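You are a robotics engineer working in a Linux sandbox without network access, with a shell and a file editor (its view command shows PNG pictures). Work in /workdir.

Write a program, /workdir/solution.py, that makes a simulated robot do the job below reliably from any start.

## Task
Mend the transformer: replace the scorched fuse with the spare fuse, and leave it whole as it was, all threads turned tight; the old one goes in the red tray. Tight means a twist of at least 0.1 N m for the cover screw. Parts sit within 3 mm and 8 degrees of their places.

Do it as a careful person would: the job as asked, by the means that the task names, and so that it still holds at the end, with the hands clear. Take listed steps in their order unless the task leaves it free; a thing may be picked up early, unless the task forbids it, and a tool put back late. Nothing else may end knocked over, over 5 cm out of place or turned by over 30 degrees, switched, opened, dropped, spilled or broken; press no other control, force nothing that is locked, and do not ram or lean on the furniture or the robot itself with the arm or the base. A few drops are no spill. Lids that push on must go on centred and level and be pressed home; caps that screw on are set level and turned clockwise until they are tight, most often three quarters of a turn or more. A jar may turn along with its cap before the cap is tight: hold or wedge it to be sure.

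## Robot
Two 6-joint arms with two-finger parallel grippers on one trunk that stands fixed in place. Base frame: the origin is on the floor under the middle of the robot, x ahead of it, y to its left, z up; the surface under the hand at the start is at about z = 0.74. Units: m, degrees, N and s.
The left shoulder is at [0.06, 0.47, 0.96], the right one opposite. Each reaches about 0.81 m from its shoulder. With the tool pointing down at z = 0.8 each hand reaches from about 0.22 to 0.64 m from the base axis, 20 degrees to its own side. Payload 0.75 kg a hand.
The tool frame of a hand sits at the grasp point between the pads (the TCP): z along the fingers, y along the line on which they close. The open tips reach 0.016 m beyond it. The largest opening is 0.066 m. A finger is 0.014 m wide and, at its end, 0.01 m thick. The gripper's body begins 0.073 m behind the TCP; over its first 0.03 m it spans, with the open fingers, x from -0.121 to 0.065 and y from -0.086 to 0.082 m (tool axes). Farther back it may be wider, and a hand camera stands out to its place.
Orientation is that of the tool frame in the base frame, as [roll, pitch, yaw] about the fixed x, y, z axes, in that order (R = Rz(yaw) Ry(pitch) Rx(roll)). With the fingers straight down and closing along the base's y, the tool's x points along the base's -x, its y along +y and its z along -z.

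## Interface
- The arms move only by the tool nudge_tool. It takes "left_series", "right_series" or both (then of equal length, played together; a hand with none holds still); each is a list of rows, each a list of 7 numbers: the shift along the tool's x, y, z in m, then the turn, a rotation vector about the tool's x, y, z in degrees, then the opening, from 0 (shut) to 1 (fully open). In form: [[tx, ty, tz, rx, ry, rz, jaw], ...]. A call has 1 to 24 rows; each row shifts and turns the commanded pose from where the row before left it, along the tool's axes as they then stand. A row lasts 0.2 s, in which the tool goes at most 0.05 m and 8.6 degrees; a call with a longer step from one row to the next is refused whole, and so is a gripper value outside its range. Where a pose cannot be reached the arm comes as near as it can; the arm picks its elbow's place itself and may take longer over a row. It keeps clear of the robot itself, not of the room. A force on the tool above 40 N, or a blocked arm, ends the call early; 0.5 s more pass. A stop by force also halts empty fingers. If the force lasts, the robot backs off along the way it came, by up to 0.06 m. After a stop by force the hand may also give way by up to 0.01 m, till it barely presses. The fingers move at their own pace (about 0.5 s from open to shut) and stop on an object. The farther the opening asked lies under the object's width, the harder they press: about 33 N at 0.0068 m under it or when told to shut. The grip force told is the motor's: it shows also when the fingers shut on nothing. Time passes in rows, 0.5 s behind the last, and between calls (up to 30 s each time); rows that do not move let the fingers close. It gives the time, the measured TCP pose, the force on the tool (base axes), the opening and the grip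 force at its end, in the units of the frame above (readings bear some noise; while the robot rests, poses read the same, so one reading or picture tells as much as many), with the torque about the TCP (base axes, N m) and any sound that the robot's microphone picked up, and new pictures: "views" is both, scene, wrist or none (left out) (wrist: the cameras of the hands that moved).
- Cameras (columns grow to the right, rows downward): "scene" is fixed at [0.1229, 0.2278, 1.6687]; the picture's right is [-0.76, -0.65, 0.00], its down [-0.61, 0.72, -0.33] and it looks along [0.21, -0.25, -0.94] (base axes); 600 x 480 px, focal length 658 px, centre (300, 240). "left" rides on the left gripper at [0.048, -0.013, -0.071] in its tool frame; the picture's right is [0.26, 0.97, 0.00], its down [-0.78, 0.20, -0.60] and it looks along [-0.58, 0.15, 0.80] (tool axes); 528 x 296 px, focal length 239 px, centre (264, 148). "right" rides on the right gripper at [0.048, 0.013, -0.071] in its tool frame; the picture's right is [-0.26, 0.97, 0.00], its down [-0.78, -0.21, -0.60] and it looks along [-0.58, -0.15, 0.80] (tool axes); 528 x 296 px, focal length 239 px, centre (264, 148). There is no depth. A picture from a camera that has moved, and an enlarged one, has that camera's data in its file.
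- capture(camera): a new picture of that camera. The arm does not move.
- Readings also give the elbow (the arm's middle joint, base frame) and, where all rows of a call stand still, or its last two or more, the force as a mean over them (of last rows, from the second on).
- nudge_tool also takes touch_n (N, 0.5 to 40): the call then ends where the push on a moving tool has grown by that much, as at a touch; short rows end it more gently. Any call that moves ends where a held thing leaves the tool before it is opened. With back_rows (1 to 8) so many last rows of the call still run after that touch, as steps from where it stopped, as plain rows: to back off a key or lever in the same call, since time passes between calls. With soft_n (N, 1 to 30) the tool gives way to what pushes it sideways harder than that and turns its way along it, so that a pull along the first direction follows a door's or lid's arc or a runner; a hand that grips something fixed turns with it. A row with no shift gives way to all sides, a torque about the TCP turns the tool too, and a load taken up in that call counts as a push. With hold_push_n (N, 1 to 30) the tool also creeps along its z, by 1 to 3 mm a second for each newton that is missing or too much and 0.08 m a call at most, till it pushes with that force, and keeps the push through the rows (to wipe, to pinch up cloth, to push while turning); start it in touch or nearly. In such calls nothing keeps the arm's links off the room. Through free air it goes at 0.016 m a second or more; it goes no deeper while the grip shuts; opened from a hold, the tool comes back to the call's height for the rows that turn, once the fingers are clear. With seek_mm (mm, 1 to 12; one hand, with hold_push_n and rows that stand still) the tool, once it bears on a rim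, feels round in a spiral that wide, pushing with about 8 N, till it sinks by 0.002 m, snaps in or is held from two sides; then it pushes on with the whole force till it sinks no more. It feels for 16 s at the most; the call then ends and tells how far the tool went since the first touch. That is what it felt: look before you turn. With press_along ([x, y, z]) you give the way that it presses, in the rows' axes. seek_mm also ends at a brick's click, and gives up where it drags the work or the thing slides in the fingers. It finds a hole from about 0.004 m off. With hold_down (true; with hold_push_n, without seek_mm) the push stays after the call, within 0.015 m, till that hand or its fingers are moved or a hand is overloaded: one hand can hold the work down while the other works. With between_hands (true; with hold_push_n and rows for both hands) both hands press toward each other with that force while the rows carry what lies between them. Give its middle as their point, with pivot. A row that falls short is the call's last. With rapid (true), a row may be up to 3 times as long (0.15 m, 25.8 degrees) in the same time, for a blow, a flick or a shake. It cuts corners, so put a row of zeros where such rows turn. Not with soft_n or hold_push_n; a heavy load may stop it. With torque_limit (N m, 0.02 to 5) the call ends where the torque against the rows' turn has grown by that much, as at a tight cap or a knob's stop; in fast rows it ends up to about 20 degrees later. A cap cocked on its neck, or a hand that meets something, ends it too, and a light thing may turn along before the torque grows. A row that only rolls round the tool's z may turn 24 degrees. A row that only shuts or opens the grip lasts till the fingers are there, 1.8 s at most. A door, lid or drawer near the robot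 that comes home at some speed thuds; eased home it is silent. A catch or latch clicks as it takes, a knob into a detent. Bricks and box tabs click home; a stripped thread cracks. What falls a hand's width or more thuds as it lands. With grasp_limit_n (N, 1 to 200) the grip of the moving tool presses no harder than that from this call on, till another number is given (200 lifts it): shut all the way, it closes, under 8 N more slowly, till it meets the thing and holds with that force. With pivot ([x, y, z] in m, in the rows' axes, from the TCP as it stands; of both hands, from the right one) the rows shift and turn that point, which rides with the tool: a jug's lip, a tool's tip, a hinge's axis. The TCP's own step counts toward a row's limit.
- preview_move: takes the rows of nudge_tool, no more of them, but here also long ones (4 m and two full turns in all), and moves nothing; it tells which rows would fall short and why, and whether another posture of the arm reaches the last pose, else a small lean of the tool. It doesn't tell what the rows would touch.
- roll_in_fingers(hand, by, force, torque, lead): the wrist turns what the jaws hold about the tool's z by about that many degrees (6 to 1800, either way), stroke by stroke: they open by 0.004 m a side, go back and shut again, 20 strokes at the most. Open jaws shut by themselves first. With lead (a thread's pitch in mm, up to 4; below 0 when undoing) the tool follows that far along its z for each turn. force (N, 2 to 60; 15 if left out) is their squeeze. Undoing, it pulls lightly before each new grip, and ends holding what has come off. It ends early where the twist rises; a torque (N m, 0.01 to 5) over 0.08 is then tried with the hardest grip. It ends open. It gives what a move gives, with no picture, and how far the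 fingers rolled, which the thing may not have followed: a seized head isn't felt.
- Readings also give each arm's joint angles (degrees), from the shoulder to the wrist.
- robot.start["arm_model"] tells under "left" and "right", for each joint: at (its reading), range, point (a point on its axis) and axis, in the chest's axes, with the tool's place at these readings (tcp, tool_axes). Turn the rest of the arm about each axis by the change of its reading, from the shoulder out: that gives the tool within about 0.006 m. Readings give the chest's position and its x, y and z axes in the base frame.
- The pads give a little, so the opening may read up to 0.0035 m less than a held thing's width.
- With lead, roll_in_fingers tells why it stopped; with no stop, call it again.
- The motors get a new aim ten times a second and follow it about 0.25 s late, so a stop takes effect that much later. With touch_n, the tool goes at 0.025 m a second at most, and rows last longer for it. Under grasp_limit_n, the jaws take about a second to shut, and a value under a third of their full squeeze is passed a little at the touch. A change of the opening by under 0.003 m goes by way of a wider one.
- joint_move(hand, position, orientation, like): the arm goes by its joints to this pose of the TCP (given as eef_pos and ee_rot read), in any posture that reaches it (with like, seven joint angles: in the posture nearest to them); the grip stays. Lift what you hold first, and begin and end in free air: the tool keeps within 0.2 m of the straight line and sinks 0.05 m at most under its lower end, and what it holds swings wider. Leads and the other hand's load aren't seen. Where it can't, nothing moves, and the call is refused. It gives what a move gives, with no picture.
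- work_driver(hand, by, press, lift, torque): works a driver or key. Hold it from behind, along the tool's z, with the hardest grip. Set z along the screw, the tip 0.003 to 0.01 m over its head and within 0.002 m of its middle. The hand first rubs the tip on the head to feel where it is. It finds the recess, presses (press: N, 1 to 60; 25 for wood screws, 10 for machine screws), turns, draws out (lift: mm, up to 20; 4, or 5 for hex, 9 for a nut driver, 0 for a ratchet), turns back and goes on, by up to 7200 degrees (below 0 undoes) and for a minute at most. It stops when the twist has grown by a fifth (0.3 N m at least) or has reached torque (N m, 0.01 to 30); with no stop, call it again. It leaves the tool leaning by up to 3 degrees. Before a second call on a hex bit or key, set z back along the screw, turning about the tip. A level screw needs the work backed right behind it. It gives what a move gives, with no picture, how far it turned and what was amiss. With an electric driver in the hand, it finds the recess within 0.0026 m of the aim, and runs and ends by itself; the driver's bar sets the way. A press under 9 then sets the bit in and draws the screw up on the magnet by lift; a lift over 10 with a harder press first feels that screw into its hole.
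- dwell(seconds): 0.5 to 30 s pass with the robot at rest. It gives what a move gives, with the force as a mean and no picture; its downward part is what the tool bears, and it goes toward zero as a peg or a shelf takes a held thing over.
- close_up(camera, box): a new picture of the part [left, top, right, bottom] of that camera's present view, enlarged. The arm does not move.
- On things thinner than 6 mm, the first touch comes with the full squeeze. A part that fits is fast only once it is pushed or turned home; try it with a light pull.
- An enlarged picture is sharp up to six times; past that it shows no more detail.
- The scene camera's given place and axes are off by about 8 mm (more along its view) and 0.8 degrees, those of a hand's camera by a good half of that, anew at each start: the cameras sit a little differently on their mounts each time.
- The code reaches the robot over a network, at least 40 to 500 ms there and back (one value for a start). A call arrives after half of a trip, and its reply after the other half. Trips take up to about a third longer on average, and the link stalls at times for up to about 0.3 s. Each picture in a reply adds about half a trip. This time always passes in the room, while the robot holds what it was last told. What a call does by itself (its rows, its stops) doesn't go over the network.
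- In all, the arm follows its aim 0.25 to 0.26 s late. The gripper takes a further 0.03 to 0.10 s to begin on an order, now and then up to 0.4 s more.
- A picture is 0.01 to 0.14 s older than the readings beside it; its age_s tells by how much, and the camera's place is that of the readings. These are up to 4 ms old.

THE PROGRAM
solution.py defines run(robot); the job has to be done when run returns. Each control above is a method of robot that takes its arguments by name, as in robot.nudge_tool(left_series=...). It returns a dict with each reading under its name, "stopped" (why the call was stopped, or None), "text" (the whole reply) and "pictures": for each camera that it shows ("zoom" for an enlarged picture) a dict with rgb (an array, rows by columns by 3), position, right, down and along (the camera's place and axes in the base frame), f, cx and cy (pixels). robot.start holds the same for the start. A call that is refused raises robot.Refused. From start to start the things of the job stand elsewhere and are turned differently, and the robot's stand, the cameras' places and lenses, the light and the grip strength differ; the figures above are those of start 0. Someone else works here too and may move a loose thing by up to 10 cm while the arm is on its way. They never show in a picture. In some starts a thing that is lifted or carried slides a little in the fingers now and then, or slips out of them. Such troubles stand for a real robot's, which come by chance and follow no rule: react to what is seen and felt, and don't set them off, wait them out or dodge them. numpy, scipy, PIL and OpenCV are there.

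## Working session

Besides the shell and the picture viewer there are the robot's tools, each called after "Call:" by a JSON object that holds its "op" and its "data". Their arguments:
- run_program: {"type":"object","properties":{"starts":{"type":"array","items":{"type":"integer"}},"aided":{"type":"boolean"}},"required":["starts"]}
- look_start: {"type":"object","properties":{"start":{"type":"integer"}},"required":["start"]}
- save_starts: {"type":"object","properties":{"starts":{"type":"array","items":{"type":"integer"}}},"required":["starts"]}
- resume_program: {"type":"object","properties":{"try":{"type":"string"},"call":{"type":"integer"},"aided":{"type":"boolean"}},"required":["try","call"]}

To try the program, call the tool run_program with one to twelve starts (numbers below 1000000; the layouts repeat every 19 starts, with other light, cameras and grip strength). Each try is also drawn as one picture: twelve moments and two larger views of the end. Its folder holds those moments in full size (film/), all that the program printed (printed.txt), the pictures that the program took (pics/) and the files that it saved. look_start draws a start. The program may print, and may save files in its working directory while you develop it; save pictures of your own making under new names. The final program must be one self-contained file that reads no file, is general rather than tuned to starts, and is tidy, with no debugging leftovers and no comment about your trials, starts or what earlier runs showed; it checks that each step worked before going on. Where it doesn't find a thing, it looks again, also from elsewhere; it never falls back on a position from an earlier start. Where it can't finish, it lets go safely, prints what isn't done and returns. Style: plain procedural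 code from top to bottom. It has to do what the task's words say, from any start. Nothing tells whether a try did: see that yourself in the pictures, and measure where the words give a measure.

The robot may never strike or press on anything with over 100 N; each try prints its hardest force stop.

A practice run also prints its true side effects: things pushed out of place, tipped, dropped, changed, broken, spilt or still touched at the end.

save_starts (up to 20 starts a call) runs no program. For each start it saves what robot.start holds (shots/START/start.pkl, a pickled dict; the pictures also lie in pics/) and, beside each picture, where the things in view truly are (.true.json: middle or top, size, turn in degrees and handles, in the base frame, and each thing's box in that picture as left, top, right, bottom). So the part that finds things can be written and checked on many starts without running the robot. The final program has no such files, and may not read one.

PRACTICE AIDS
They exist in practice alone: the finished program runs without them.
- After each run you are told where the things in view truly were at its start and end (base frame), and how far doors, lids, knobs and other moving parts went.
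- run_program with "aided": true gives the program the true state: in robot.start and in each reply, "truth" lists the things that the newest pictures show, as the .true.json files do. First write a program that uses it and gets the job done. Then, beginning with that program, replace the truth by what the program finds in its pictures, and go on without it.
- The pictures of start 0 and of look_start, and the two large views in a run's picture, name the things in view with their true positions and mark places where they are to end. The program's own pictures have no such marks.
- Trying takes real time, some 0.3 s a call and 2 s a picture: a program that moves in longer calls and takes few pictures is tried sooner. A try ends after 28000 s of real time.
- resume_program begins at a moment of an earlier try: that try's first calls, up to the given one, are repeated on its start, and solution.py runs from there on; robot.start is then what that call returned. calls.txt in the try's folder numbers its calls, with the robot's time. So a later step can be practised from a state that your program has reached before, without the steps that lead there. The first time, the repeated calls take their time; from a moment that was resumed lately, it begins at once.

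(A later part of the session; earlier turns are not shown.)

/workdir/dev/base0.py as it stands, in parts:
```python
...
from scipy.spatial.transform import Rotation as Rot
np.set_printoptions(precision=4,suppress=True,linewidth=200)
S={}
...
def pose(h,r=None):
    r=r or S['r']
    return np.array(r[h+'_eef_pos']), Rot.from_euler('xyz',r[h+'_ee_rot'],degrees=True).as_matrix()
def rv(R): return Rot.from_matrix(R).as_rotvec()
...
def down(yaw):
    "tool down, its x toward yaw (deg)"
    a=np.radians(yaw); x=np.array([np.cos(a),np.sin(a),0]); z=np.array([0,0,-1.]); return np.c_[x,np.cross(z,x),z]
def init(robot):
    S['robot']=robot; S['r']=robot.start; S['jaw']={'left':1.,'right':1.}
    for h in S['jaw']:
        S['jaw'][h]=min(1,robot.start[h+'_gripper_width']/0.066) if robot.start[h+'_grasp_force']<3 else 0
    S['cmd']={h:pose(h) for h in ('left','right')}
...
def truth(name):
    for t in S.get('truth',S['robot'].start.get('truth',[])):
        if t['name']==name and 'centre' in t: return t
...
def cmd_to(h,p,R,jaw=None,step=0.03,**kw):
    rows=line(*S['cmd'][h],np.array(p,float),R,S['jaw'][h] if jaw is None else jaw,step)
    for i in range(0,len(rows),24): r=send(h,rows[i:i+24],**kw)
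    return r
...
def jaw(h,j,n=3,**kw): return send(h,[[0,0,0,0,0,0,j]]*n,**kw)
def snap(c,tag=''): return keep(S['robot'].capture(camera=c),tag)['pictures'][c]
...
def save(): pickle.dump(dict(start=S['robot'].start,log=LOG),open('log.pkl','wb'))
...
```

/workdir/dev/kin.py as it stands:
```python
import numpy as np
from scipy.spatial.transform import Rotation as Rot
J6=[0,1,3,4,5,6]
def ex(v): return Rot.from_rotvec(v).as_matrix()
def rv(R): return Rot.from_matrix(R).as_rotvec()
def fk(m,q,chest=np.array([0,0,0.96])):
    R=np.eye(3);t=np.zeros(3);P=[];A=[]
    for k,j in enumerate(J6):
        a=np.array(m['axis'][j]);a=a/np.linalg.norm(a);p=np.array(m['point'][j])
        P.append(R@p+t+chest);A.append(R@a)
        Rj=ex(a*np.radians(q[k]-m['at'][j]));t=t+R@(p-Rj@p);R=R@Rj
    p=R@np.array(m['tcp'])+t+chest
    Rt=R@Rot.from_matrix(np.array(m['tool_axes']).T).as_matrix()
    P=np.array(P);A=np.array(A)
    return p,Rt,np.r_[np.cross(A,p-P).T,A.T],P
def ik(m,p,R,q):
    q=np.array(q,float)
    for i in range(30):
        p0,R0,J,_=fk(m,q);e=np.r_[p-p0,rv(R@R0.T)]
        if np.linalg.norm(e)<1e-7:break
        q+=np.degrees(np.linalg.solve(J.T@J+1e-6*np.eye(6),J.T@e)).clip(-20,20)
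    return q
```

```bash
cd /workdir; cat > dev/vis0.py <<'E'
def frame(R=np.eye(3), p=(0, 0, 0)):
    T = np.eye(4); T[:3, :3] = R; T[:3, 3] = p
    return T
inv=np.linalg.inv
def at(T, P): return np.asarray(P) @ T[:3, :3].T + T[:3, 3]
def mount(h):
    s = 1 if h == 'right' else -1
    right = np.array([-0.2560 * s, 0.9667, 0]); along = np.array([-0.5762, -0.1526 * s, 0.8029])
    return frame(Rot.from_matrix(np.c_[right, np.cross(along, right), along]).as_matrix(), [0.048, 0.013 * s, -0.071])
def pix(pic, Pc):
    return Pc[..., :2] / Pc[..., 2:] * pic['f'] + [pic['cx'] - 0.5, pic['cy'] - 0.5]
def bil(img, uv):
    uv = np.asarray(uv, np.float32); s = uv.shape[:-1]; uv=uv.reshape(-1, s[-1], 2)
    return cv2.remap(img, uv[..., 0], uv[..., 1], cv2.INTER_LINEAR, borderMode=cv2.BORDER_REPLICATE).reshape(s + img.shape[2:])
def hull_edges(pic, T, V):
    k = cv2.convexHull(pix(pic, at(T, V)).astype(np.float32), returnPoints=False).ravel()
    return list(zip(k, np.roll(k, -1)))
def profile_edges(feat, uv, n, reach):
    "offset along n of the strongest fall of feat"
    t = np.arange(-np.ceil(reach) - 1, np.ceil(reach) + 1.01, 0.5)
    v = bil(feat, uv[:, None] + n[:, None] * t[None, :, None])
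    g = v[:, :-4] - v[:, 4:]; t = t[2:-2]
    k = np.argmax(g * (1 - 0.5 * (t / reach) ** 2), 1).clip(1, len(t) - 2); i = np.arange(len(uv))
    for _ in range(2): k=(k+(g[i,k+1]>g[i,k])-(g[i,k-1]>g[i,k]).astype(int)).clip(1,len(t)-2)
    a, b, c = g[i, k - 1], g[i, k], g[i, k + 1]
    return t[k] + 0.5 * np.clip(0.5 * (a - c) / np.minimum(a - 2 * b + c, -1e-9), -1, 1), b
E
cat > dev/fing.py <<'E'
import pickle,numpy as np,cv2,glob
from scipy.spatial.transform import Rotation as Rot
from scipy.optimize import least_squares
np.set_printoptions(precision=3,suppress=True,linewidth=200)
exec(open('dev/vis0.py').read())
def ex(v): return Rot.from_rotvec(v).as_matrix()
def finger(sh,w,s,d=0.022):
    a,g,t,k1,k2,k3,k4=sh
    a,g,t=a/1e3,g/1e3,t/1e3
    V=[]
    for dd in (0,d):
        for sx in (1,-1):
            V+=[[sx*(a+k1*dd),s*(w/2+g+k2*dd),0.016-dd],[sx*(a+k4*dd),s*(w/2+g+t+k3*dd),0.016-dd]]
    return np.array(V)
def camT(h,c): 
    M=mount(h); return inv(frame(M[:3,:3]@ex(np.radians(c[3:6])),M[:3,3]+c[:3]/1e3))
views=[] # (camid,h,pic,w)
cams=[]
for i in range(19):
    s=pickle.load(open(f'shots/{i}/start.pkl','rb'))
    for h in ('left','right'):
        views.append((len(cams),h,s['pictures'][h],0.066)); cams.append(np.zeros(6))
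for run,cid in (('003_start4',9),('003_start14',29)):
    D=pickle.load(open(f'runs/{run}/log.pkl','rb'))
    for l in D['log']:
        if l['tag'] in('jaw0.15','jawz0.15','jaw0.5','jaw1','tipA','tipB'):
            views.append((cid,'right',list(l['reply']['pictures'].values())[0],l['state']['right_gripper_width']))
sh=np.array([3.3,0,1.2,0.25,0.03,0.35,0.25])
cams=np.array(cams)
feats=[-np.log(cv2.GaussianBlur(v[2]['rgb'].astype(np.float32).max(2),(0,0),0.8)+10) for v in views]
def samples(v,sh,c):
    _,h,pic,w=v;T=camT(h,c);out=[]
    for s in (1,-1):
        V=finger(sh,w,s);U=pix(pic,at(T,V))
        for a,b in hull_edges(pic,T,V):
            if a>3 and b>3: continue
            L=np.linalg.norm(U[a]-U[b]); n=int(L/2)
            if n<2: continue
            d=(U[b]-U[a])/L
            for f in np.linspace(0,1,min(n,25)+2)[1:-1]:
                u=U[a]*(1-f)+U[b]*f
                if 5<u[0]<523 and 5<u[1]<291: out.append((s,a,b,f,d[1],-d[0]))
    return np.array(out)
def pts(v,sh,c,sm):
    _,h,pic,w=v;V=np.array([finger(sh,w,-1),finger(sh,w,1)]);k=(sm[:,0]>0).astype(int)
    return pix(pic,at(camT(h,c),V[k,sm[:,1].astype(int)]*(1-sm[:,3:4])+V[k,sm[:,2].astype(int)]*sm[:,3:4]))
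def obs(vi,sh,c,reach):
    v=views[vi];sm=samples(v,sh,c)
    if len(sm)==0: return None
    uv=pts(v,sh,c,sm);o,st=profile_edges(feats[vi],uv,sm[:,4:6],reach*(v[2]['f']/239.3)**0.8)
    k=st>0.04
    return sm[k],(uv+o[:,None]*sm[:,4:6])[k]
def res(vi,sh,c,o):
    return ((pts(views[vi],sh,c,o[0])-o[1])*o[0][:,4:6]).sum(1)
SIG=np.array([2.5]*3+[0.3]*3)
for ci in range(38):
    v=views[ci];sm=samples(v,sh,cams[ci]);uv=pts(v,sh,cams[ci],sm);n=sm[:,4:6]
    best=[]
    for dx in range(-18,19):
        for dy in range(-18,19):
            u=uv+[dx,dy];best.append((np.minimum(bil(feats[ci],u-3*n)-bil(feats[ci],u+3*n),0.3).mean(),dx,dy))
    _,dx,dy=max(best); cams[ci][:3]=-mount(v[1])[:3,:3]@np.array([dx,dy,0])/239*97
    for reach in (8,5,3,2):
        o=obs(ci,sh,cams[ci],reach)
        cams[ci]=least_squares(lambda c:np.r_[res(ci,sh,c,o),c/SIG*0.5],cams[ci],loss='soft_l1',f_scale=0.5).x
from scipy.sparse import lil_matrix
for reach in (4,3,2,2):
    O=[obs(i,sh,cams[views[i][0]],reach) for i in range(len(views))]
    ok=[i for i in range(len(views)) if O[i] is not None and len(O[i][0])]
    def F(x):
        c=x[7:].reshape(-1,6)
        r=np.concatenate([res(i,x[:7],c[views[i][0]],O[i]) for i in ok])
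        return np.r_[np.sign(r)*np.sqrt(np.log1p((r/0.4)**2))*0.4,(c/SIG*0.6).ravel()]
    n=sum(len(O[i][0]) for i in ok);sp=lil_matrix((n+228,235));k=0
    for i in ok:
        m=len(O[i][0]);sp[k:k+m,:7]=1;sp[k:k+m,7+6*views[i][0]:13+6*views[i][0]]=1;k+=m
    for j in range(228): sp[n+j,7+j]=1
    r=least_squares(F,np.r_[sh,cams.ravel()],jac_sparsity=sp,x_scale='jac',max_nfev=25);sh=r.x[:7];cams=r.x[7:].reshape(-1,6)
    print(sh,np.median(abs(r.fun)),cams[::2].mean(0),cams[1::2].mean(0),cams.std(0))
ims=[]
for i in list(range(3))+list(range(38,50)):
    v=views[i];im=cv2.resize(v[2]['rgb'],None,fx=2,fy=2)
    if O[i] is None: continue
    for u in pts(v,sh,cams[v[0]],O[i][0]): cv2.circle(im,tuple(np.round((u+0.25)*2*16).astype(int)),16,(255,0,0),-1,cv2.LINE_AA,4)
    print(i,v[3],v[2]['f'],np.median(abs(res(i,sh,cams[v[0]],O[i]))))
    ims.append(im[50:400,250:850] if v[2]['f']<300 else im[242:592,250:850])
ims+=[ims[0]*0]*3
cv2.imwrite('tmp/v.png',np.vstack([np.hstack(ims[k:k+3]) for k in range(0,12,3)])[...,::-1])
E
time python3 dev/fing.py
```

```text
[4.698 0.166 1.26  0.268 0.044 0.402 0.22 ] 0.18646160187394226 [-2.358  0.229  0.346 -0.015  0.056 -0.236] [-4.226  0.045 -0.26  -0.111 -0.002  0.227] [3.779 3.022 4.501 0.183 0.176 0.405]
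[ 4.89  -0.018  1.499  0.332  0.085  0.426  0.209] 0.13285323397288776 [-2.527  0.083  1.375 -0.022  0.09  -0.214] [-4.458  0.022  0.908 -0.1    0.028  0.279] [3.788 3.062 4.523 0.166 0.209 0.407]
[ 4.892 -0.035  1.49   0.316  0.079  0.439  0.202] 0.1384137266255247 [-2.424  0.208  1.358 -0.065  0.015 -0.255] [-4.437 -0.081  0.882 -0.106  0.064  0.298] [3.71  3.05  4.476 0.177 0.197 0.41 ]
[4.897 0.    1.449 0.312 0.077 0.431 0.206] 0.13500158877184978 [-2.387  0.189  1.242 -0.053  0.018 -0.273] [-4.354 -0.133  0.786 -0.117  0.102  0.291] [3.711 3.047 4.46  0.188 0.209 0.426]
0 0.066 239.3 0.1263373932500954
1 0.066 239.3 0.11851243884439572
2 0.066 239.3 0.1102498531867461
38 0.01 239.3 0.45307665289604027
39 0.01 957.4 0.18830630456416078
40 0.0327 239.3 0.580478068667718
41 0.066 239.3 0.19973003613264753
42 0.066 1416.9 0.20773151895895656
43 0.066 1416.9 0.36282758454996644
44 0.0101 239.3 0.27753123512623984
45 0.0101 957.4 0.3631204260521781
46 0.0332 239.3 0.249796910232586
47 0.066 239.3 0.22693247147179785
48 0.066 1416.9 0.22730340817792447
49 0.066 1416.9 0.18337087555215248
real	0m47.069s
user	0m46.860s
sys	0m0.300s
```

View /workdir/tmp/v.png

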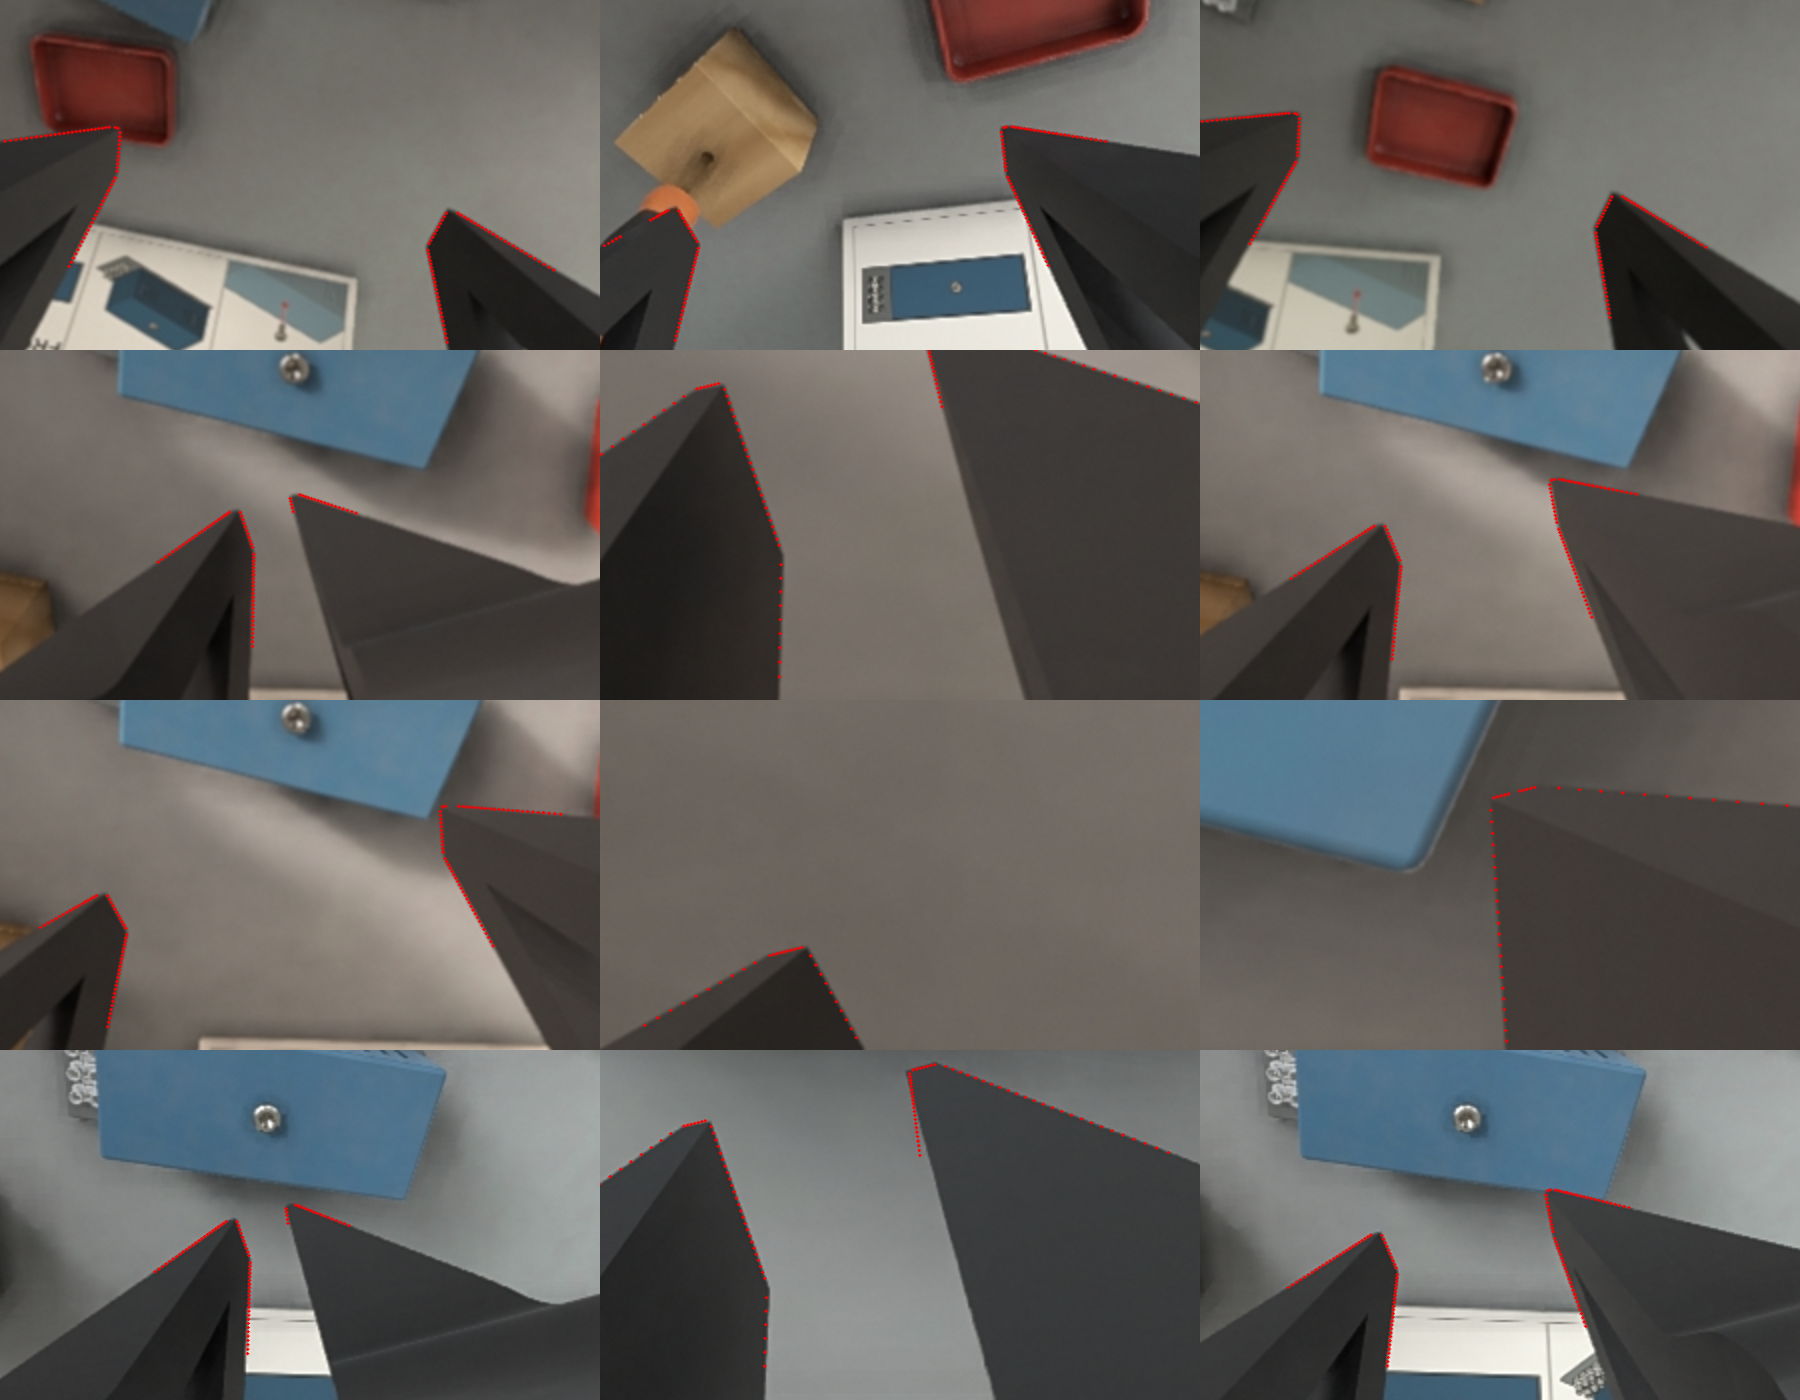

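```bash
cd /workdir; cat > dev/vis1.py <<'E'
def frame(R=np.eye(3), p=(0, 0, 0)):
    T = np.eye(4); T[:3, :3] = R; T[:3, 3] = p
    return T
inv=np.linalg.inv
def unit(v): return v/np.maximum(np.linalg.norm(v,axis=-1,keepdims=True),1e-12)
def at(T, P): return np.asarray(P) @ T[:3, :3].T + T[:3, 3]
def twist(x): return frame(ex(x[3:]),x[:3])
def untwist(T): return np.r_[T[:3,3],rv(T[:3,:3])]
def mount(h):
    s = 1 if h == 'right' else -1
    right = np.array([-0.2560 * s, 0.9667, 0]); along = np.array([-0.5762, -0.1526 * s, 0.8029])
    return frame(Rot.from_matrix(np.c_[right, np.cross(along, right), along]).as_matrix(), [0.048, 0.013 * s, -0.071])
def pix(pic, Pc):
    return Pc[..., :2] / np.maximum(Pc[..., 2:],0.004) * pic['f'] + [pic['cx'] - 0.5, pic['cy'] - 0.5]
def bil(img, uv):
    uv = np.asarray(uv, np.float32); s = uv.shape[:-1]; uv=uv.reshape(-1, s[-1], 2)
    return cv2.remap(img, uv[..., 0], uv[..., 1], cv2.INTER_LINEAR, borderMode=cv2.BORDER_REPLICATE).reshape(s + img.shape[2:])
def box(x0,x1,y0,y1,z0,z1,r=0):
    return np.array([[x,y,z] for x in (x0+r,x1-r) for y in (y0+r,y1-r) for z in (z0+r,z1-r)])/1e3
def disc(r,z,x=0,y=0,n=20):
    a=np.arange(n)*2*np.pi/n
    return np.c_[x+r*np.cos(a),y+r*np.sin(a),z+0*a]/1e3
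def finger(w,s,d=22):
    return np.array([[sx*(4.9+k*dd),s*(w*500+t+m*dd),16-dd] for dd in (0,d) for sx in (1,-1) for k,t,m in ((0.312,0,0.077),(0.206,1.45,0.431))])/1e3
def profile_edges(feat, uv, n, reach, sign):
    t = np.arange(-np.ceil(reach) - 1, np.ceil(reach) + 1.01, 0.5)
    v = bil(feat, uv[:, None] + n[:, None] * t[None, :, None])
    g = v[:, :-4] - v[:, 4:]; t = t[2:-2]
    g = np.linalg.norm(g,axis=2) if g.ndim==3 else g*sign if sign else abs(g)
    k = np.argmax(g * (1 - 0.5 * (t / reach) ** 2), 1).clip(1, len(t) - 2); i = np.arange(len(uv))
    for _ in range(2): k=(k+(g[i,k+1]>g[i,k])-(g[i,k-1]>g[i,k]).astype(int)).clip(1,len(t)-2)
    a, b, c = g[i, k - 1], g[i, k], g[i, k + 1]
    return t[k] + 0.5 * np.clip(0.5 * (a - c) / np.minimum(a - 2 * b + c, -1e-9), -1, 1), b*(b>=np.maximum(a,c))
def make_view(pic,state,h,cam):
    v=dict(pic); v['tool']=frame(*pose(h,state)[::-1]); v['cam']=v['tool']@cam; v['w']=state[h+'_gripper_width']; v['hand']=h
    rgb=cv2.GaussianBlur(pic['rgb'].astype(np.float32),(0,0),0.8)
    small=rgb[::4,::4].reshape(-1,3); s=small.sum(1); c=small/s[:,None].clip(1)
    k=(abs(c[:,0]-c[:,2])<0.11)&(s>150)&(s<690)
    grey=np.median(small[k],0) if k.sum()>200 else np.array([110,110,110.])
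    rgb=rgb/grey.astype(np.float32)
    v['col']=rgb
    v['blue']=rgb[...,2]-rgb[...,0]; v['lum']=rgb.mean(2); v['dark']=-rgb.max(2)
    m=np.zeros(rgb.shape[:2],np.uint8)
    for s in (1,-1):
        for V in (finger(v['w'],s,50),):
            cv2.fillConvexPoly(m,cv2.convexHull(np.round(pix(v,at(inv(cam),V))).clip(-1e4,1e4).astype(np.int32)),1)
    v['hidden']=cv2.dilate(m,np.ones((7,7),np.uint8))
    return v
def outline(v,X,part,gap=3.0):
    "sample points (object frame), picture normals and pixel offsets"
    T=inv(v['cam'])@X; V=part['V']; C=at(T,V); U=pix(v,C)
    if 'edges' in part: E=part['edges']
    else:
        k=cv2.convexHull(U.astype(np.float32),returnPoints=False).ravel(); E=zip(k,np.roll(k,-1))
    P=[];N=[]
    for a,b in E:
        if min(a,b)>=part.get('skip',1e9) or min(C[a,2],C[b,2])<0.005: continue
        L=np.linalg.norm(U[b]-U[a]); n=int(min(L/gap+0.7,60))
        if n==0: continue
        f=(np.arange(n)+0.5)/n
        d=(U[b]-U[a])/L
        P.append(V[a]+f[:,None]*(V[b]-V[a])); N.append(np.tile([d[1],-d[0]],(n,1)))
    if not P: return np.zeros((0,3)),np.zeros((0,2)),np.zeros((0,2))
    P=np.vstack(P);N=np.vstack(N); C=at(T,P)
    r=part.get('r',0)
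    if r:
        m=unit(np.c_[N,-(N*C[:,:2]).sum(1)/C[:,2]]); P=P+r*m@T[:3,:3]; C=at(T,P)
    U=pix(v,C); H,W=v['lum'].shape
    k=(U[:,0]>3)&(U[:,0]<W-4)&(U[:,1]>3)&(U[:,1]<H-4)
    if not part.get('front'): k[k]=v['hidden'][U[k,1].astype(int),U[k,0].astype(int)]==0
    return P[k],N[k],U[k]
def fit(views,model,X0,sigma,reaches=(10,6,4,2.5,2)):
    X=X0.copy(); W0=np.diag(1/np.asarray(sigma)**2) if np.ndim(sigma)==1 else inv(sigma)
    for reach in reaches:
        obs=[];total=0
        for v in views:
            z=max(1,(v['f']/240)**(0.8 if reach>3 else 0.4))
            for part in model:
                P,N,U=outline(v,X,part); total+=len(P)
                if len(P)==0: continue
                o,st=profile_edges(v[part['feat']],U,N,reach*z,part.get('sign',1))
                k=st>max(part.get('least',0.02),0.15*np.percentile(st,80))
                obs.append((v,P[k],N[k],(U+o[:,None]*N)[k],z,part.get('weight',1)))
        for it in range(4):
            A=W0.copy(); b=-W0@untwist(inv(X0)@X); R=[]
            for v,P,N,U,z,wt in obs:
                T=inv(v['cam'])@X; C=at(T,P); r=((U-pix(v,C))*N).sum(1)/z
                g=(np.c_[N,-(N*C[:,:2]).sum(1)/C[:,2]]*v['f']/z/C[:,2:])@T[:3,:3]
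                J=np.c_[g,np.cross(P,g)]; w=wt/(1+(r/(0.2*reach))**2)**2/1.0**2*min(1,(3/reach)**1)
                A+=J.T@(J*w[:,None]); b+=J.T@(w*r); R.append(r)
            X=X@twist(np.linalg.solve(A,b))
    R=np.concatenate(R) if R else np.zeros(0)
    return X,inv(A),(abs(R)<0.8).sum()/max(total,1),total
def draw(v,X,model,s=2,im=None,col=(255,0,0)):
    if im is None: im=cv2.resize(v['rgb'],None,fx=s,fy=s,interpolation=cv2.INTER_CUBIC)
    for part in model:
        for u in outline(v,X,part)[2]: cv2.circle(im,tuple(np.round(((u+0.5)*s-0.5)*16).astype(int)),12,col,-1,cv2.LINE_AA,4)
    return im
def fingers(w): return [dict(V=finger(w,s),skip=4,feat='dark',front=True) for s in (1,-1)]
def calibrate(pic,state,h):
    v=make_view(pic,state,h,mount(h)); v['cam']=mount(h); model=fingers(v['w']); z=v['f']/240
    P,N,U=(np.vstack(a) for a in zip(*[outline(v,np.eye(4),p) for p in model]))
    best=[]
    for sc in (0.9,0.95,1,1.05,1.1):
        d=np.array([(x,y) for x in range(-28,29,2) for y in range(-28,29,2)])*z
        c=U.mean(0); u=((U-c)*sc+c)[None]+d[:,None]
        s=np.minimum(bil(v['dark'],u-2.5*z*N)-bil(v['dark'],u+2.5*z*N),0.25).mean(1); best.append((s.max(),sc,*d[s.argmax()]))
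    _,sc,dx,dy=max(best)
    M=mount(h); C=at(inv(M),P).mean(0); C2=(C+np.array([dx,dy,0])*C[2]/v['f'])/sc
    X=frame(p=M[:3,:3]@(C2-C))
    X,cov,q,n=fit([v],model,X,[0.006]*3+[np.radians(0.3)]*3,(6,4,3,2,2))
    return inv(X)@M,q
COVER=[dict(V=box(-65.5,65.5,-27,27,-55,0,1.5),r=0.0015,feat='blue')]
SCREW=[dict(V=np.r_[disc(5.5,0),disc(5.5,2.8),disc(4,4)],feat='blue',sign=-1)]
def rz(d): return ex([0,0,np.radians(d)])
E
cat > dev/a4.py <<'E'
import sys
exec(open('dev/base0.py').read());exec(open('dev/vis1.py').read())
ims=[]
for run in sys.argv[1:]:
    D=pickle.load(open(f'runs/{run}/log.pkl','rb'));h='right'
    c=[t for t in D['start']['truth'] if 'cover' in t['name']][0];X0=frame(rz(c['yaw']),c['centre'][:2]+[0.8])
    cam,q=calibrate(D['start']['pictures'][h],D['start'],h);print(untwist(cam@inv(mount(h)))*1e3,q)
    X=X0
    for l in D['log']:
        for cn,pic in l['reply']['pictures'].items():
            if cn!='right':continue
            if l['state']['right_gripper_width']>0.06:
                c2,q=calibrate(pic,l['state'],h);print('     cal',untwist(c2@inv(mount(h)))*1e3,q)
            v=make_view(pic,l['state'],h,cam)
            X,cov,q,n=fit([v],COVER+SCREW,X0,[0.02]*3+[0.06]*3,(40,30,20,12,8,5,3,2,2))
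            e=X@inv(X0)
            print(l['tag'].ljust(8),(X[:3,3]-X0[:3,3])*1e3,np.degrees(rv(e[:3,:3])),round(q,2),n,np.sqrt(np.diag(cov))*[1e3,1e3,1e3,57,57,57])
            if l['tag'] in('mid','low90','mid90'): ims.append(draw(v,X,COVER+SCREW)[:400,200:800])
cv2.imwrite('tmp/v.png',np.vstack([np.hstack(ims[k:k+3]) for k in range(0,len(ims),3)])[...,::-1])
E
sed -i 's/precision=4/precision=2/' dev/base0.py; time python3 dev/a4.py 003_start4 003_start14
```

```text
[-5.1  -0.27  3.44 -3.61 -0.15  6.28] 0.9302325581395349
     cal [-4.99 -0.36  3.09 -3.69 -0.71  5.73] 0.9418604651162791
high     [-3.73 15.4   0.6 ] [-0.26  1.02  0.86] 0.97 72 [0.51 0.46 1.93 2.76 1.84 0.46]
     cal [-5.05 -0.3   3.28 -4.8  -0.05  6.51] 0.9069767441860465
mid      [-2.26 10.03  0.32] [1.9  1.09 0.39] 0.97 118 [0.35 0.23 0.48 0.66 0.86 0.3 ]
jaw0     [-1.87 10.19  0.23] [1.72 1.48 0.18] 0.95 123 [0.26 0.22 0.45 0.57 0.66 0.25]
jaw0.15  [-1.87 10.09  0.26] [1.9  1.39 0.25] 0.96 123 [0.28 0.23 0.47 0.59 0.7  0.27]
jaw0.5   [-1.83 10.18  0.51] [1.86 1.26 0.29] 0.93 122 [0.27 0.24 0.46 0.65 0.69 0.27]
     cal [-5.02 -0.31  3.17 -4.86 -0.35  6.33] 0.9186046511627907
jaw1     [-1.76 10.07  0.45] [2.02 1.23 0.34] 0.98 122 [0.25 0.22 0.45 0.63 0.65 0.26]
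     cal [-5.04 -0.32  3.27 -4.26 -0.27  6.38] 0.9767441860465116
low      [-0.7   7.24  0.27] [ 1.92  1.32 -0.14] 0.97 138 [0.18 0.15 0.22 0.33 0.36 0.16]
     cal [-5.01 -0.32  3.19 -3.78 -0.63  6.06] 1.0
low      [-0.47  6.87  0.1 ] [ 2.07  1.08 -0.05] 0.94 167 [0.19 0.19 0.22 0.3  0.34 0.18]
     cal [-5.03 -0.31  3.25 -4.03 -0.64  6.3 ] 1.0
low      [-0.38  6.68  0.6 ] [ 2.07  1.15 -0.06] 0.97 156 [0.15 0.15 0.19 0.28 0.3  0.14]
     cal [-5.02 -0.3   3.21 -3.74 -0.47  6.38] 1.0
low      [-1.02  6.45 -0.65] [2.64 0.32 0.5 ] 0.89 178 [0.29 0.28 0.37 0.32 0.41 0.19]
     cal [-5.03 -0.3   3.22 -3.83 -0.22  6.41] 1.0
low      [-1.12  6.86 -0.13] [2.17 0.29 0.31] 0.9 175 [0.23 0.26 0.3  0.34 0.4  0.2 ]
     cal [-5.03 -0.31  3.23 -4.1  -0.27  6.44] 0.9651162790697675
low      [-0.26  6.81  0.16] [ 2.09  1.34 -0.04] 0.98 142 [0.17 0.15 0.18 0.35 0.31 0.15]
     cal [-4.99 -0.34  3.16 -4.11 -0.34  6.5 ] 1.0
mid90    [-4.68 13.84 -0.71] [ 1.74 -0.29  0.72] 0.96 139 [0.39 0.13 0.72 1.36 0.6  0.17]
     cal [-4.97 -0.37  3.07 -3.92 -0.74  5.86] 0.9883720930232558
low90    [-4.05 11.19 -0.45] [ 2.   -0.17  0.36] 0.95 143 [0.27 0.11 0.41 0.85 0.35 0.14]
[-3.2   1.04  2.9  -1.62  0.02  1.68] 1.0
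     cal [-3.19  1.    2.88 -1.4   0.07  1.26] 0.9891304347826086
high     [  4.82 -10.61  -4.21] [-2.5   0.02 -0.67] 0.99 85 [0.38 0.39 1.32 1.01 1.53 0.46]
     cal [-3.3   1.1   3.12 -1.19  0.34  2.23] 0.7717391304347826
mid      [ 5.84 -5.9  -2.27] [-2.05 -0.72  0.13] 0.96 162 [0.23 0.24 0.39 0.31 0.57 0.2 ]
jaw0     [ 6.11 -5.92 -2.39] [-2.06 -0.73  0.12] 0.97 164 [0.23 0.23 0.39 0.3  0.57 0.19]
jaw0.15  [ 6.06 -5.63 -2.26] [-1.97 -0.75  0.13] 0.96 164 [0.22 0.23 0.39 0.3  0.55 0.19]
jaw0.5   [ 6.06 -5.74 -2.29] [-1.9  -0.8   0.14] 0.96 152 [0.24 0.25 0.39 0.31 0.61 0.2 ]
     cal [-3.24  1.12  2.99 -1.18  0.4   2.05] 0.782608695652174
jaw1     [ 6.1  -5.76 -2.38] [-2.   -0.67  0.11] 0.97 164 [0.22 0.23 0.37 0.3  0.55 0.19]
     cal [-3.17  1.08  2.82 -1.41  0.62  2.02] 1.0
low      [ 5.35 -4.36 -1.86] [-2.03 -0.67  0.18] 0.96 172 [0.17 0.19 0.22 0.3  0.35 0.17]
     cal [-3.15  1.09  2.79 -1.61  0.2   2.07] 1.0
low      [ 5.51 -4.39 -2.74] [-1.52 -0.66  0.48] 0.9 199 [0.22 0.19 0.25 0.23 0.31 0.1 ]
     cal [-3.15  1.08  2.79 -1.46  0.29  2.13] 0.9891304347826086
low      [ 5.35 -4.37 -2.98] [-1.57 -0.52  0.54] 0.88 206 [0.21 0.17 0.26 0.21 0.31 0.1 ]
     cal [-3.15  1.09  2.74 -1.46 -0.19  2.53] 1.0
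low      [ 5.43 -3.98 -2.19] [-1.88 -1.01  0.53] 0.94 191 [0.23 0.24 0.24 0.29 0.34 0.12]
     cal [-3.15  1.08  2.79 -1.49  0.16  2.06] 1.0
low      [ 5.59 -4.32 -2.09] [-1.7  -0.83  0.49] 0.95 194 [0.24 0.22 0.23 0.27 0.35 0.12]
     cal [-3.16  1.08  2.8  -1.52  0.11  2.15] 1.0
low      [ 5.37 -4.29 -1.97] [-1.91 -0.83  0.26] 0.96 187 [0.17 0.18 0.19 0.26 0.3  0.15]
     cal [-3.14  1.06  2.83 -1.72 -0.14  1.7 ] 1.0
mid90    [ 2.64 -0.71 -3.55] [-2.   -0.14  0.16] 0.97 131 [0.33 0.14 0.69 1.27 0.61 0.19]
     cal [-3.12  1.05  2.78 -1.5   0.17  1.43] 1.0
low90    [ 1.95  0.32 -2.45] [-1.64  0.01  0.37] 0.95 137 [0.29 0.11 0.38 0.85 0.38 0.14]
real	0m7.373s
user	0m6.481s
sys	0m0.478s
```

View /workdir/tmp/v.png

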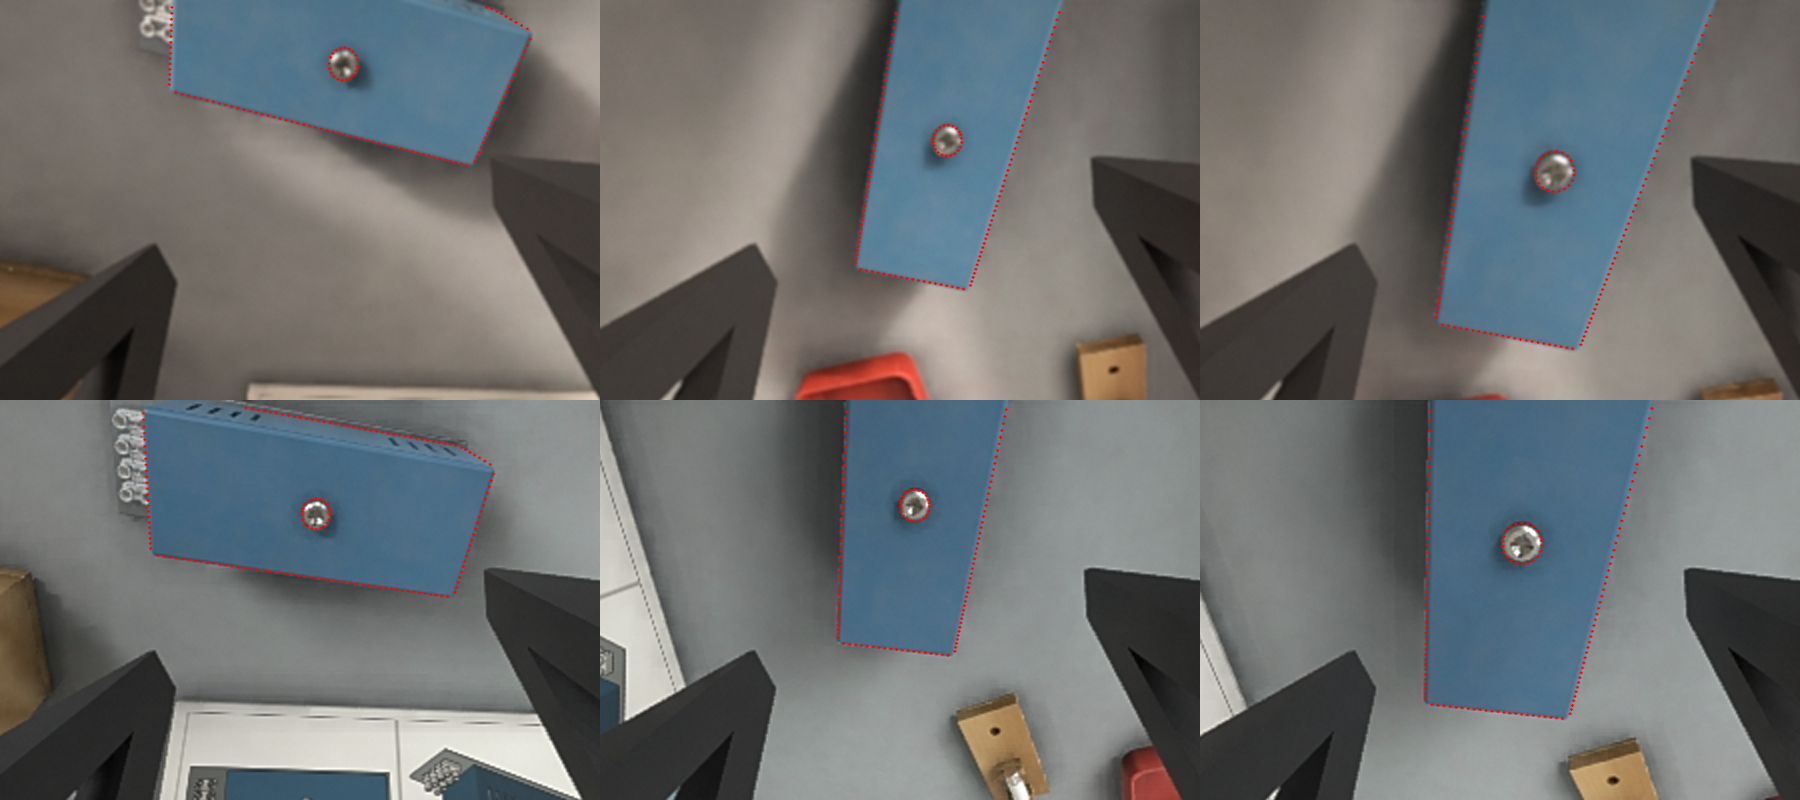

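```bash
cd /workdir; python3 - <<'E'
s=open('dev/vis1.py').read()
s=s.replace("""[sx*(4.9+k*dd),s*(w*500+t+m*dd),16-dd] for dd in (0,d) for sx in (1,-1) for k,t,m in ((0.312,0,0.077),(0.206,1.45,0.431))]""","""[x+k*dd,s*(w*500+t+m*dd),16-dd] for dd in (0,d) for x,k in ((8.6,0.206),(-1.2,-0.312)) for t,m in ((0,0.077),(1.45,0.431))]""")
open('dev/vis1.py','w').write(s)
E
cat > dev/e2.py <<'E'
def joints(h):
    return ik(S['robot'].start['arm_model'][h],*pose(h),np.array(S['r'][h+'_joint angles'])[J6])
def run(robot):
    init(robot); h='right'; m=robot.start['arm_model'][h]
    c=truth('blue transformer cover'); C=np.array(c['centre'][:2]+[0.8]); yaw=c['yaw']
    p,R=pose('left'); cmd_to('left',[0.3,0.3,1.05],R)
    cmd_to(h,[C[0],C[1],1.05],down(yaw))
    cmd_to(h,C+[0,0,0.06],down(yaw)); jaw(h,1,3)
    for a in (0,45,90,45,0,-45,-90,-135,-180,-90,0):
        cmd_to(h,C+[0,0,0.06],down(yaw+a)); jaw(h,1,2); snap(h,f'roll{a}')
    q0=ik(m,*S['cmd'][h],joints(h))
    A=np.array([0.5,1.8,1.4,0.7,0.9,0.7])
    for k,u in enumerate(np.r_[np.linspace(0,1,9),np.linspace(1,-1,17),np.linspace(-1,1,17)]):
        cmd_to(h,*fk(m,q0+A*u)[:2],tag='id')
    for u in (-1,1,-0.5,0.7):
        cmd_to(h,*fk(m,q0+A*u)[:2],tag='id')
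        for i in range(4): jaw(h,1,1,tag='id_r')
    save()
E
cat dev/base0.py dev/kin.py dev/vis1.py dev/e2.py > solution.py
```

```text
(no output)
```

Call:
{"op": "run_program", "data": {"starts": [4,13,14], "aided": true}}

```text
start 4: the program ran to its end; ended at 96 s after 100 calls; force stops 0; side effects: none; picture: runs/004_start4/film.png
truly, at the start (base frame, m): transformer base middle [0.333, -0.075, 0.768], turned -119.0 degrees; blue transformer cover middle [0.34, -0.063, 0.772], turned -119.0 degrees; spare fuse middle [0.277, 0.166, 0.764], turned -92.0 degrees; cover screw middle [0.34, -0.063, 0.796], turned -119.0 degrees; red tray top [0.44, 0.13, 0.744], turned -90.0 degrees; wooden fuse rest middle [0.277, 0.148, 0.751], turned -92.0 degrees; orange screwdriver middle [0.452, -0.318, 0.85], turned -123.0 degrees; red tray middle [0.44, 0.13, 0.752], turned -90.0 degrees; wooden tool stand middle [0.455, -0.314, 0.773], turned -117.0 degrees
truly, at the end (base frame, m): transformer base middle [0.333, -0.075, 0.768], turned -119.0 degrees; blue transformer cover middle [0.34, -0.063, 0.772], turned -119.0 degrees; spare fuse middle [0.277, 0.166, 0.764], turned -92.0 degrees; cover screw middle [0.34, -0.063, 0.796], turned -119.0 degrees; red tray top [0.44, 0.13, 0.744], turned -90.0 degrees; red tray middle [0.44, 0.13, 0.752], turned -90.0 degrees; wooden fuse rest middle [0.277, 0.148, 0.751], turned -92.0 degrees; wooden tool stand middle [0.455, -0.314, 0.773], turned -117.0 degrees; transformer leaflet middle [0.71, -0.021, 0.873], turned -105.0 degrees

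start 13: the program ran to its end; ended at 98 s after 100 calls; force stops 0; side effects: none; picture: runs/004_start13/film.png
truly, at the start (base frame, m): transformer base middle [0.284, -0.315, 0.768], turned -72.0 degrees; blue transformer cover middle [0.279, -0.302, 0.772], turned -72.0 degrees; spare fuse middle [0.224, -0.074, 0.764], turned -97.0 degrees; cover screw middle [0.279, -0.302, 0.796], turned -72.0 degrees; red tray top [0.44, -0.02, 0.744], turned -90.0 degrees; wooden fuse rest middle [0.223, -0.092, 0.751], turned -97.0 degrees; red tray middle [0.44, -0.02, 0.752], turned -90.0 degrees; orange screwdriver middle [0.445, -0.488, 0.85], turned -122.0 degrees; wooden tool stand middle [0.448, -0.483, 0.773], turned -116.0 degrees; transformer leaflet middle [0.649, -0.125, 0.873], turned -77.0 degrees
truly, at the end (base frame, m): transformer base middle [0.284, -0.315, 0.768], turned -72.0 degrees; blue transformer cover middle [0.279, -0.302, 0.772], turned -72.0 degrees; spare fuse middle [0.224, -0.074, 0.764], turned -97.0 degrees; cover screw middle [0.279, -0.302, 0.796], turned -72.0 degrees; red tray top [0.44, -0.02, 0.744], turned -90.0 degrees; wooden fuse rest middle [0.223, -0.092, 0.751], turned -97.0 degrees; orange screwdriver middle [0.445, -0.488, 0.85], turned -122.0 degrees; wooden tool stand middle [0.448, -0.483, 0.773], turned -116.0 degrees; red tray middle [0.44, -0.02, 0.752], turned -90.0 degrees; cream cord switch middle [0.47, 0.5, 0.748], turned -20.0 degrees; transformer leaflet middle [0.649, -0.125, 0.873], turned -77.0 degrees; brown mailer right inner wall middle [0.345, 0.581, 0.741], turned to 0.0 degrees (shut 90.0, open 0.0); brown mailer right wall top middle [0.345, 0.62, 0.741], turned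 to 0.0 degrees (shut 90.0, open 0.0)
truly, parts that move: brown mailer right inner wall turns from 90 (shut) to 0 (open) degrees: 0 at the start, 0 to 0 on the way, 0 at the end; brown mailer right wall top turns from 90 (shut) to 0 (open) degrees: 0 at the start, 0 to 0 on the way, 0 at the end

start 14: the program ran to its end; ended at 94 s after 100 calls; force stops 0; side effects: none; picture: runs/004_start14/film.png
truly, at the start (base frame, m): transformer base middle [0.408, -0.093, 0.768], turned -114.0 degrees; blue transformer cover middle [0.414, -0.08, 0.772], turned -114.0 degrees; spare fuse middle [0.403, 0.129, 0.764], turned -84.0 degrees; cover screw middle [0.414, -0.08, 0.796], turned -114.0 degrees; red tray top [0.274, 0.178, 0.744], turned -1.0 degrees; red tray middle [0.274, 0.178, 0.752], turned -1.0 degrees; wooden fuse rest middle [0.406, 0.111, 0.751], turned -84.0 degrees; orange screwdriver middle [0.43, -0.301, 0.85], turned -122.0 degrees; wooden tool stand middle [0.433, -0.296, 0.773], turned -116.0 degrees; transformer leaflet middle [0.674, -0.037, 0.873], turned -109.0 degrees
truly, at the end (base frame, m): transformer base middle [0.408, -0.093, 0.768], turned -114.0 degrees; blue transformer cover middle [0.414, -0.08, 0.772], turned -114.0 degrees; spare fuse middle [0.403, 0.129, 0.764], turned -84.0 degrees; cover screw middle [0.414, -0.08, 0.796], turned -114.0 degrees; red tray top [0.274, 0.178, 0.744], turned -1.0 degrees; wooden fuse rest middle [0.406, 0.111, 0.751], turned -84.0 degrees; wooden tool stand middle [0.433, -0.296, 0.773], turned -116.0 degrees; transformer leaflet middle [0.674, -0.037, 0.873], turned -109.0 degrees; red tray middle [0.274, 0.178, 0.752], turned -1.0 degrees
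```

```bash
cd /workdir; ls runs; cat runs/004*/printed.txt
```

```text
002_start2
003_start14
003_start4
004_start13
004_start14
004_start4
```

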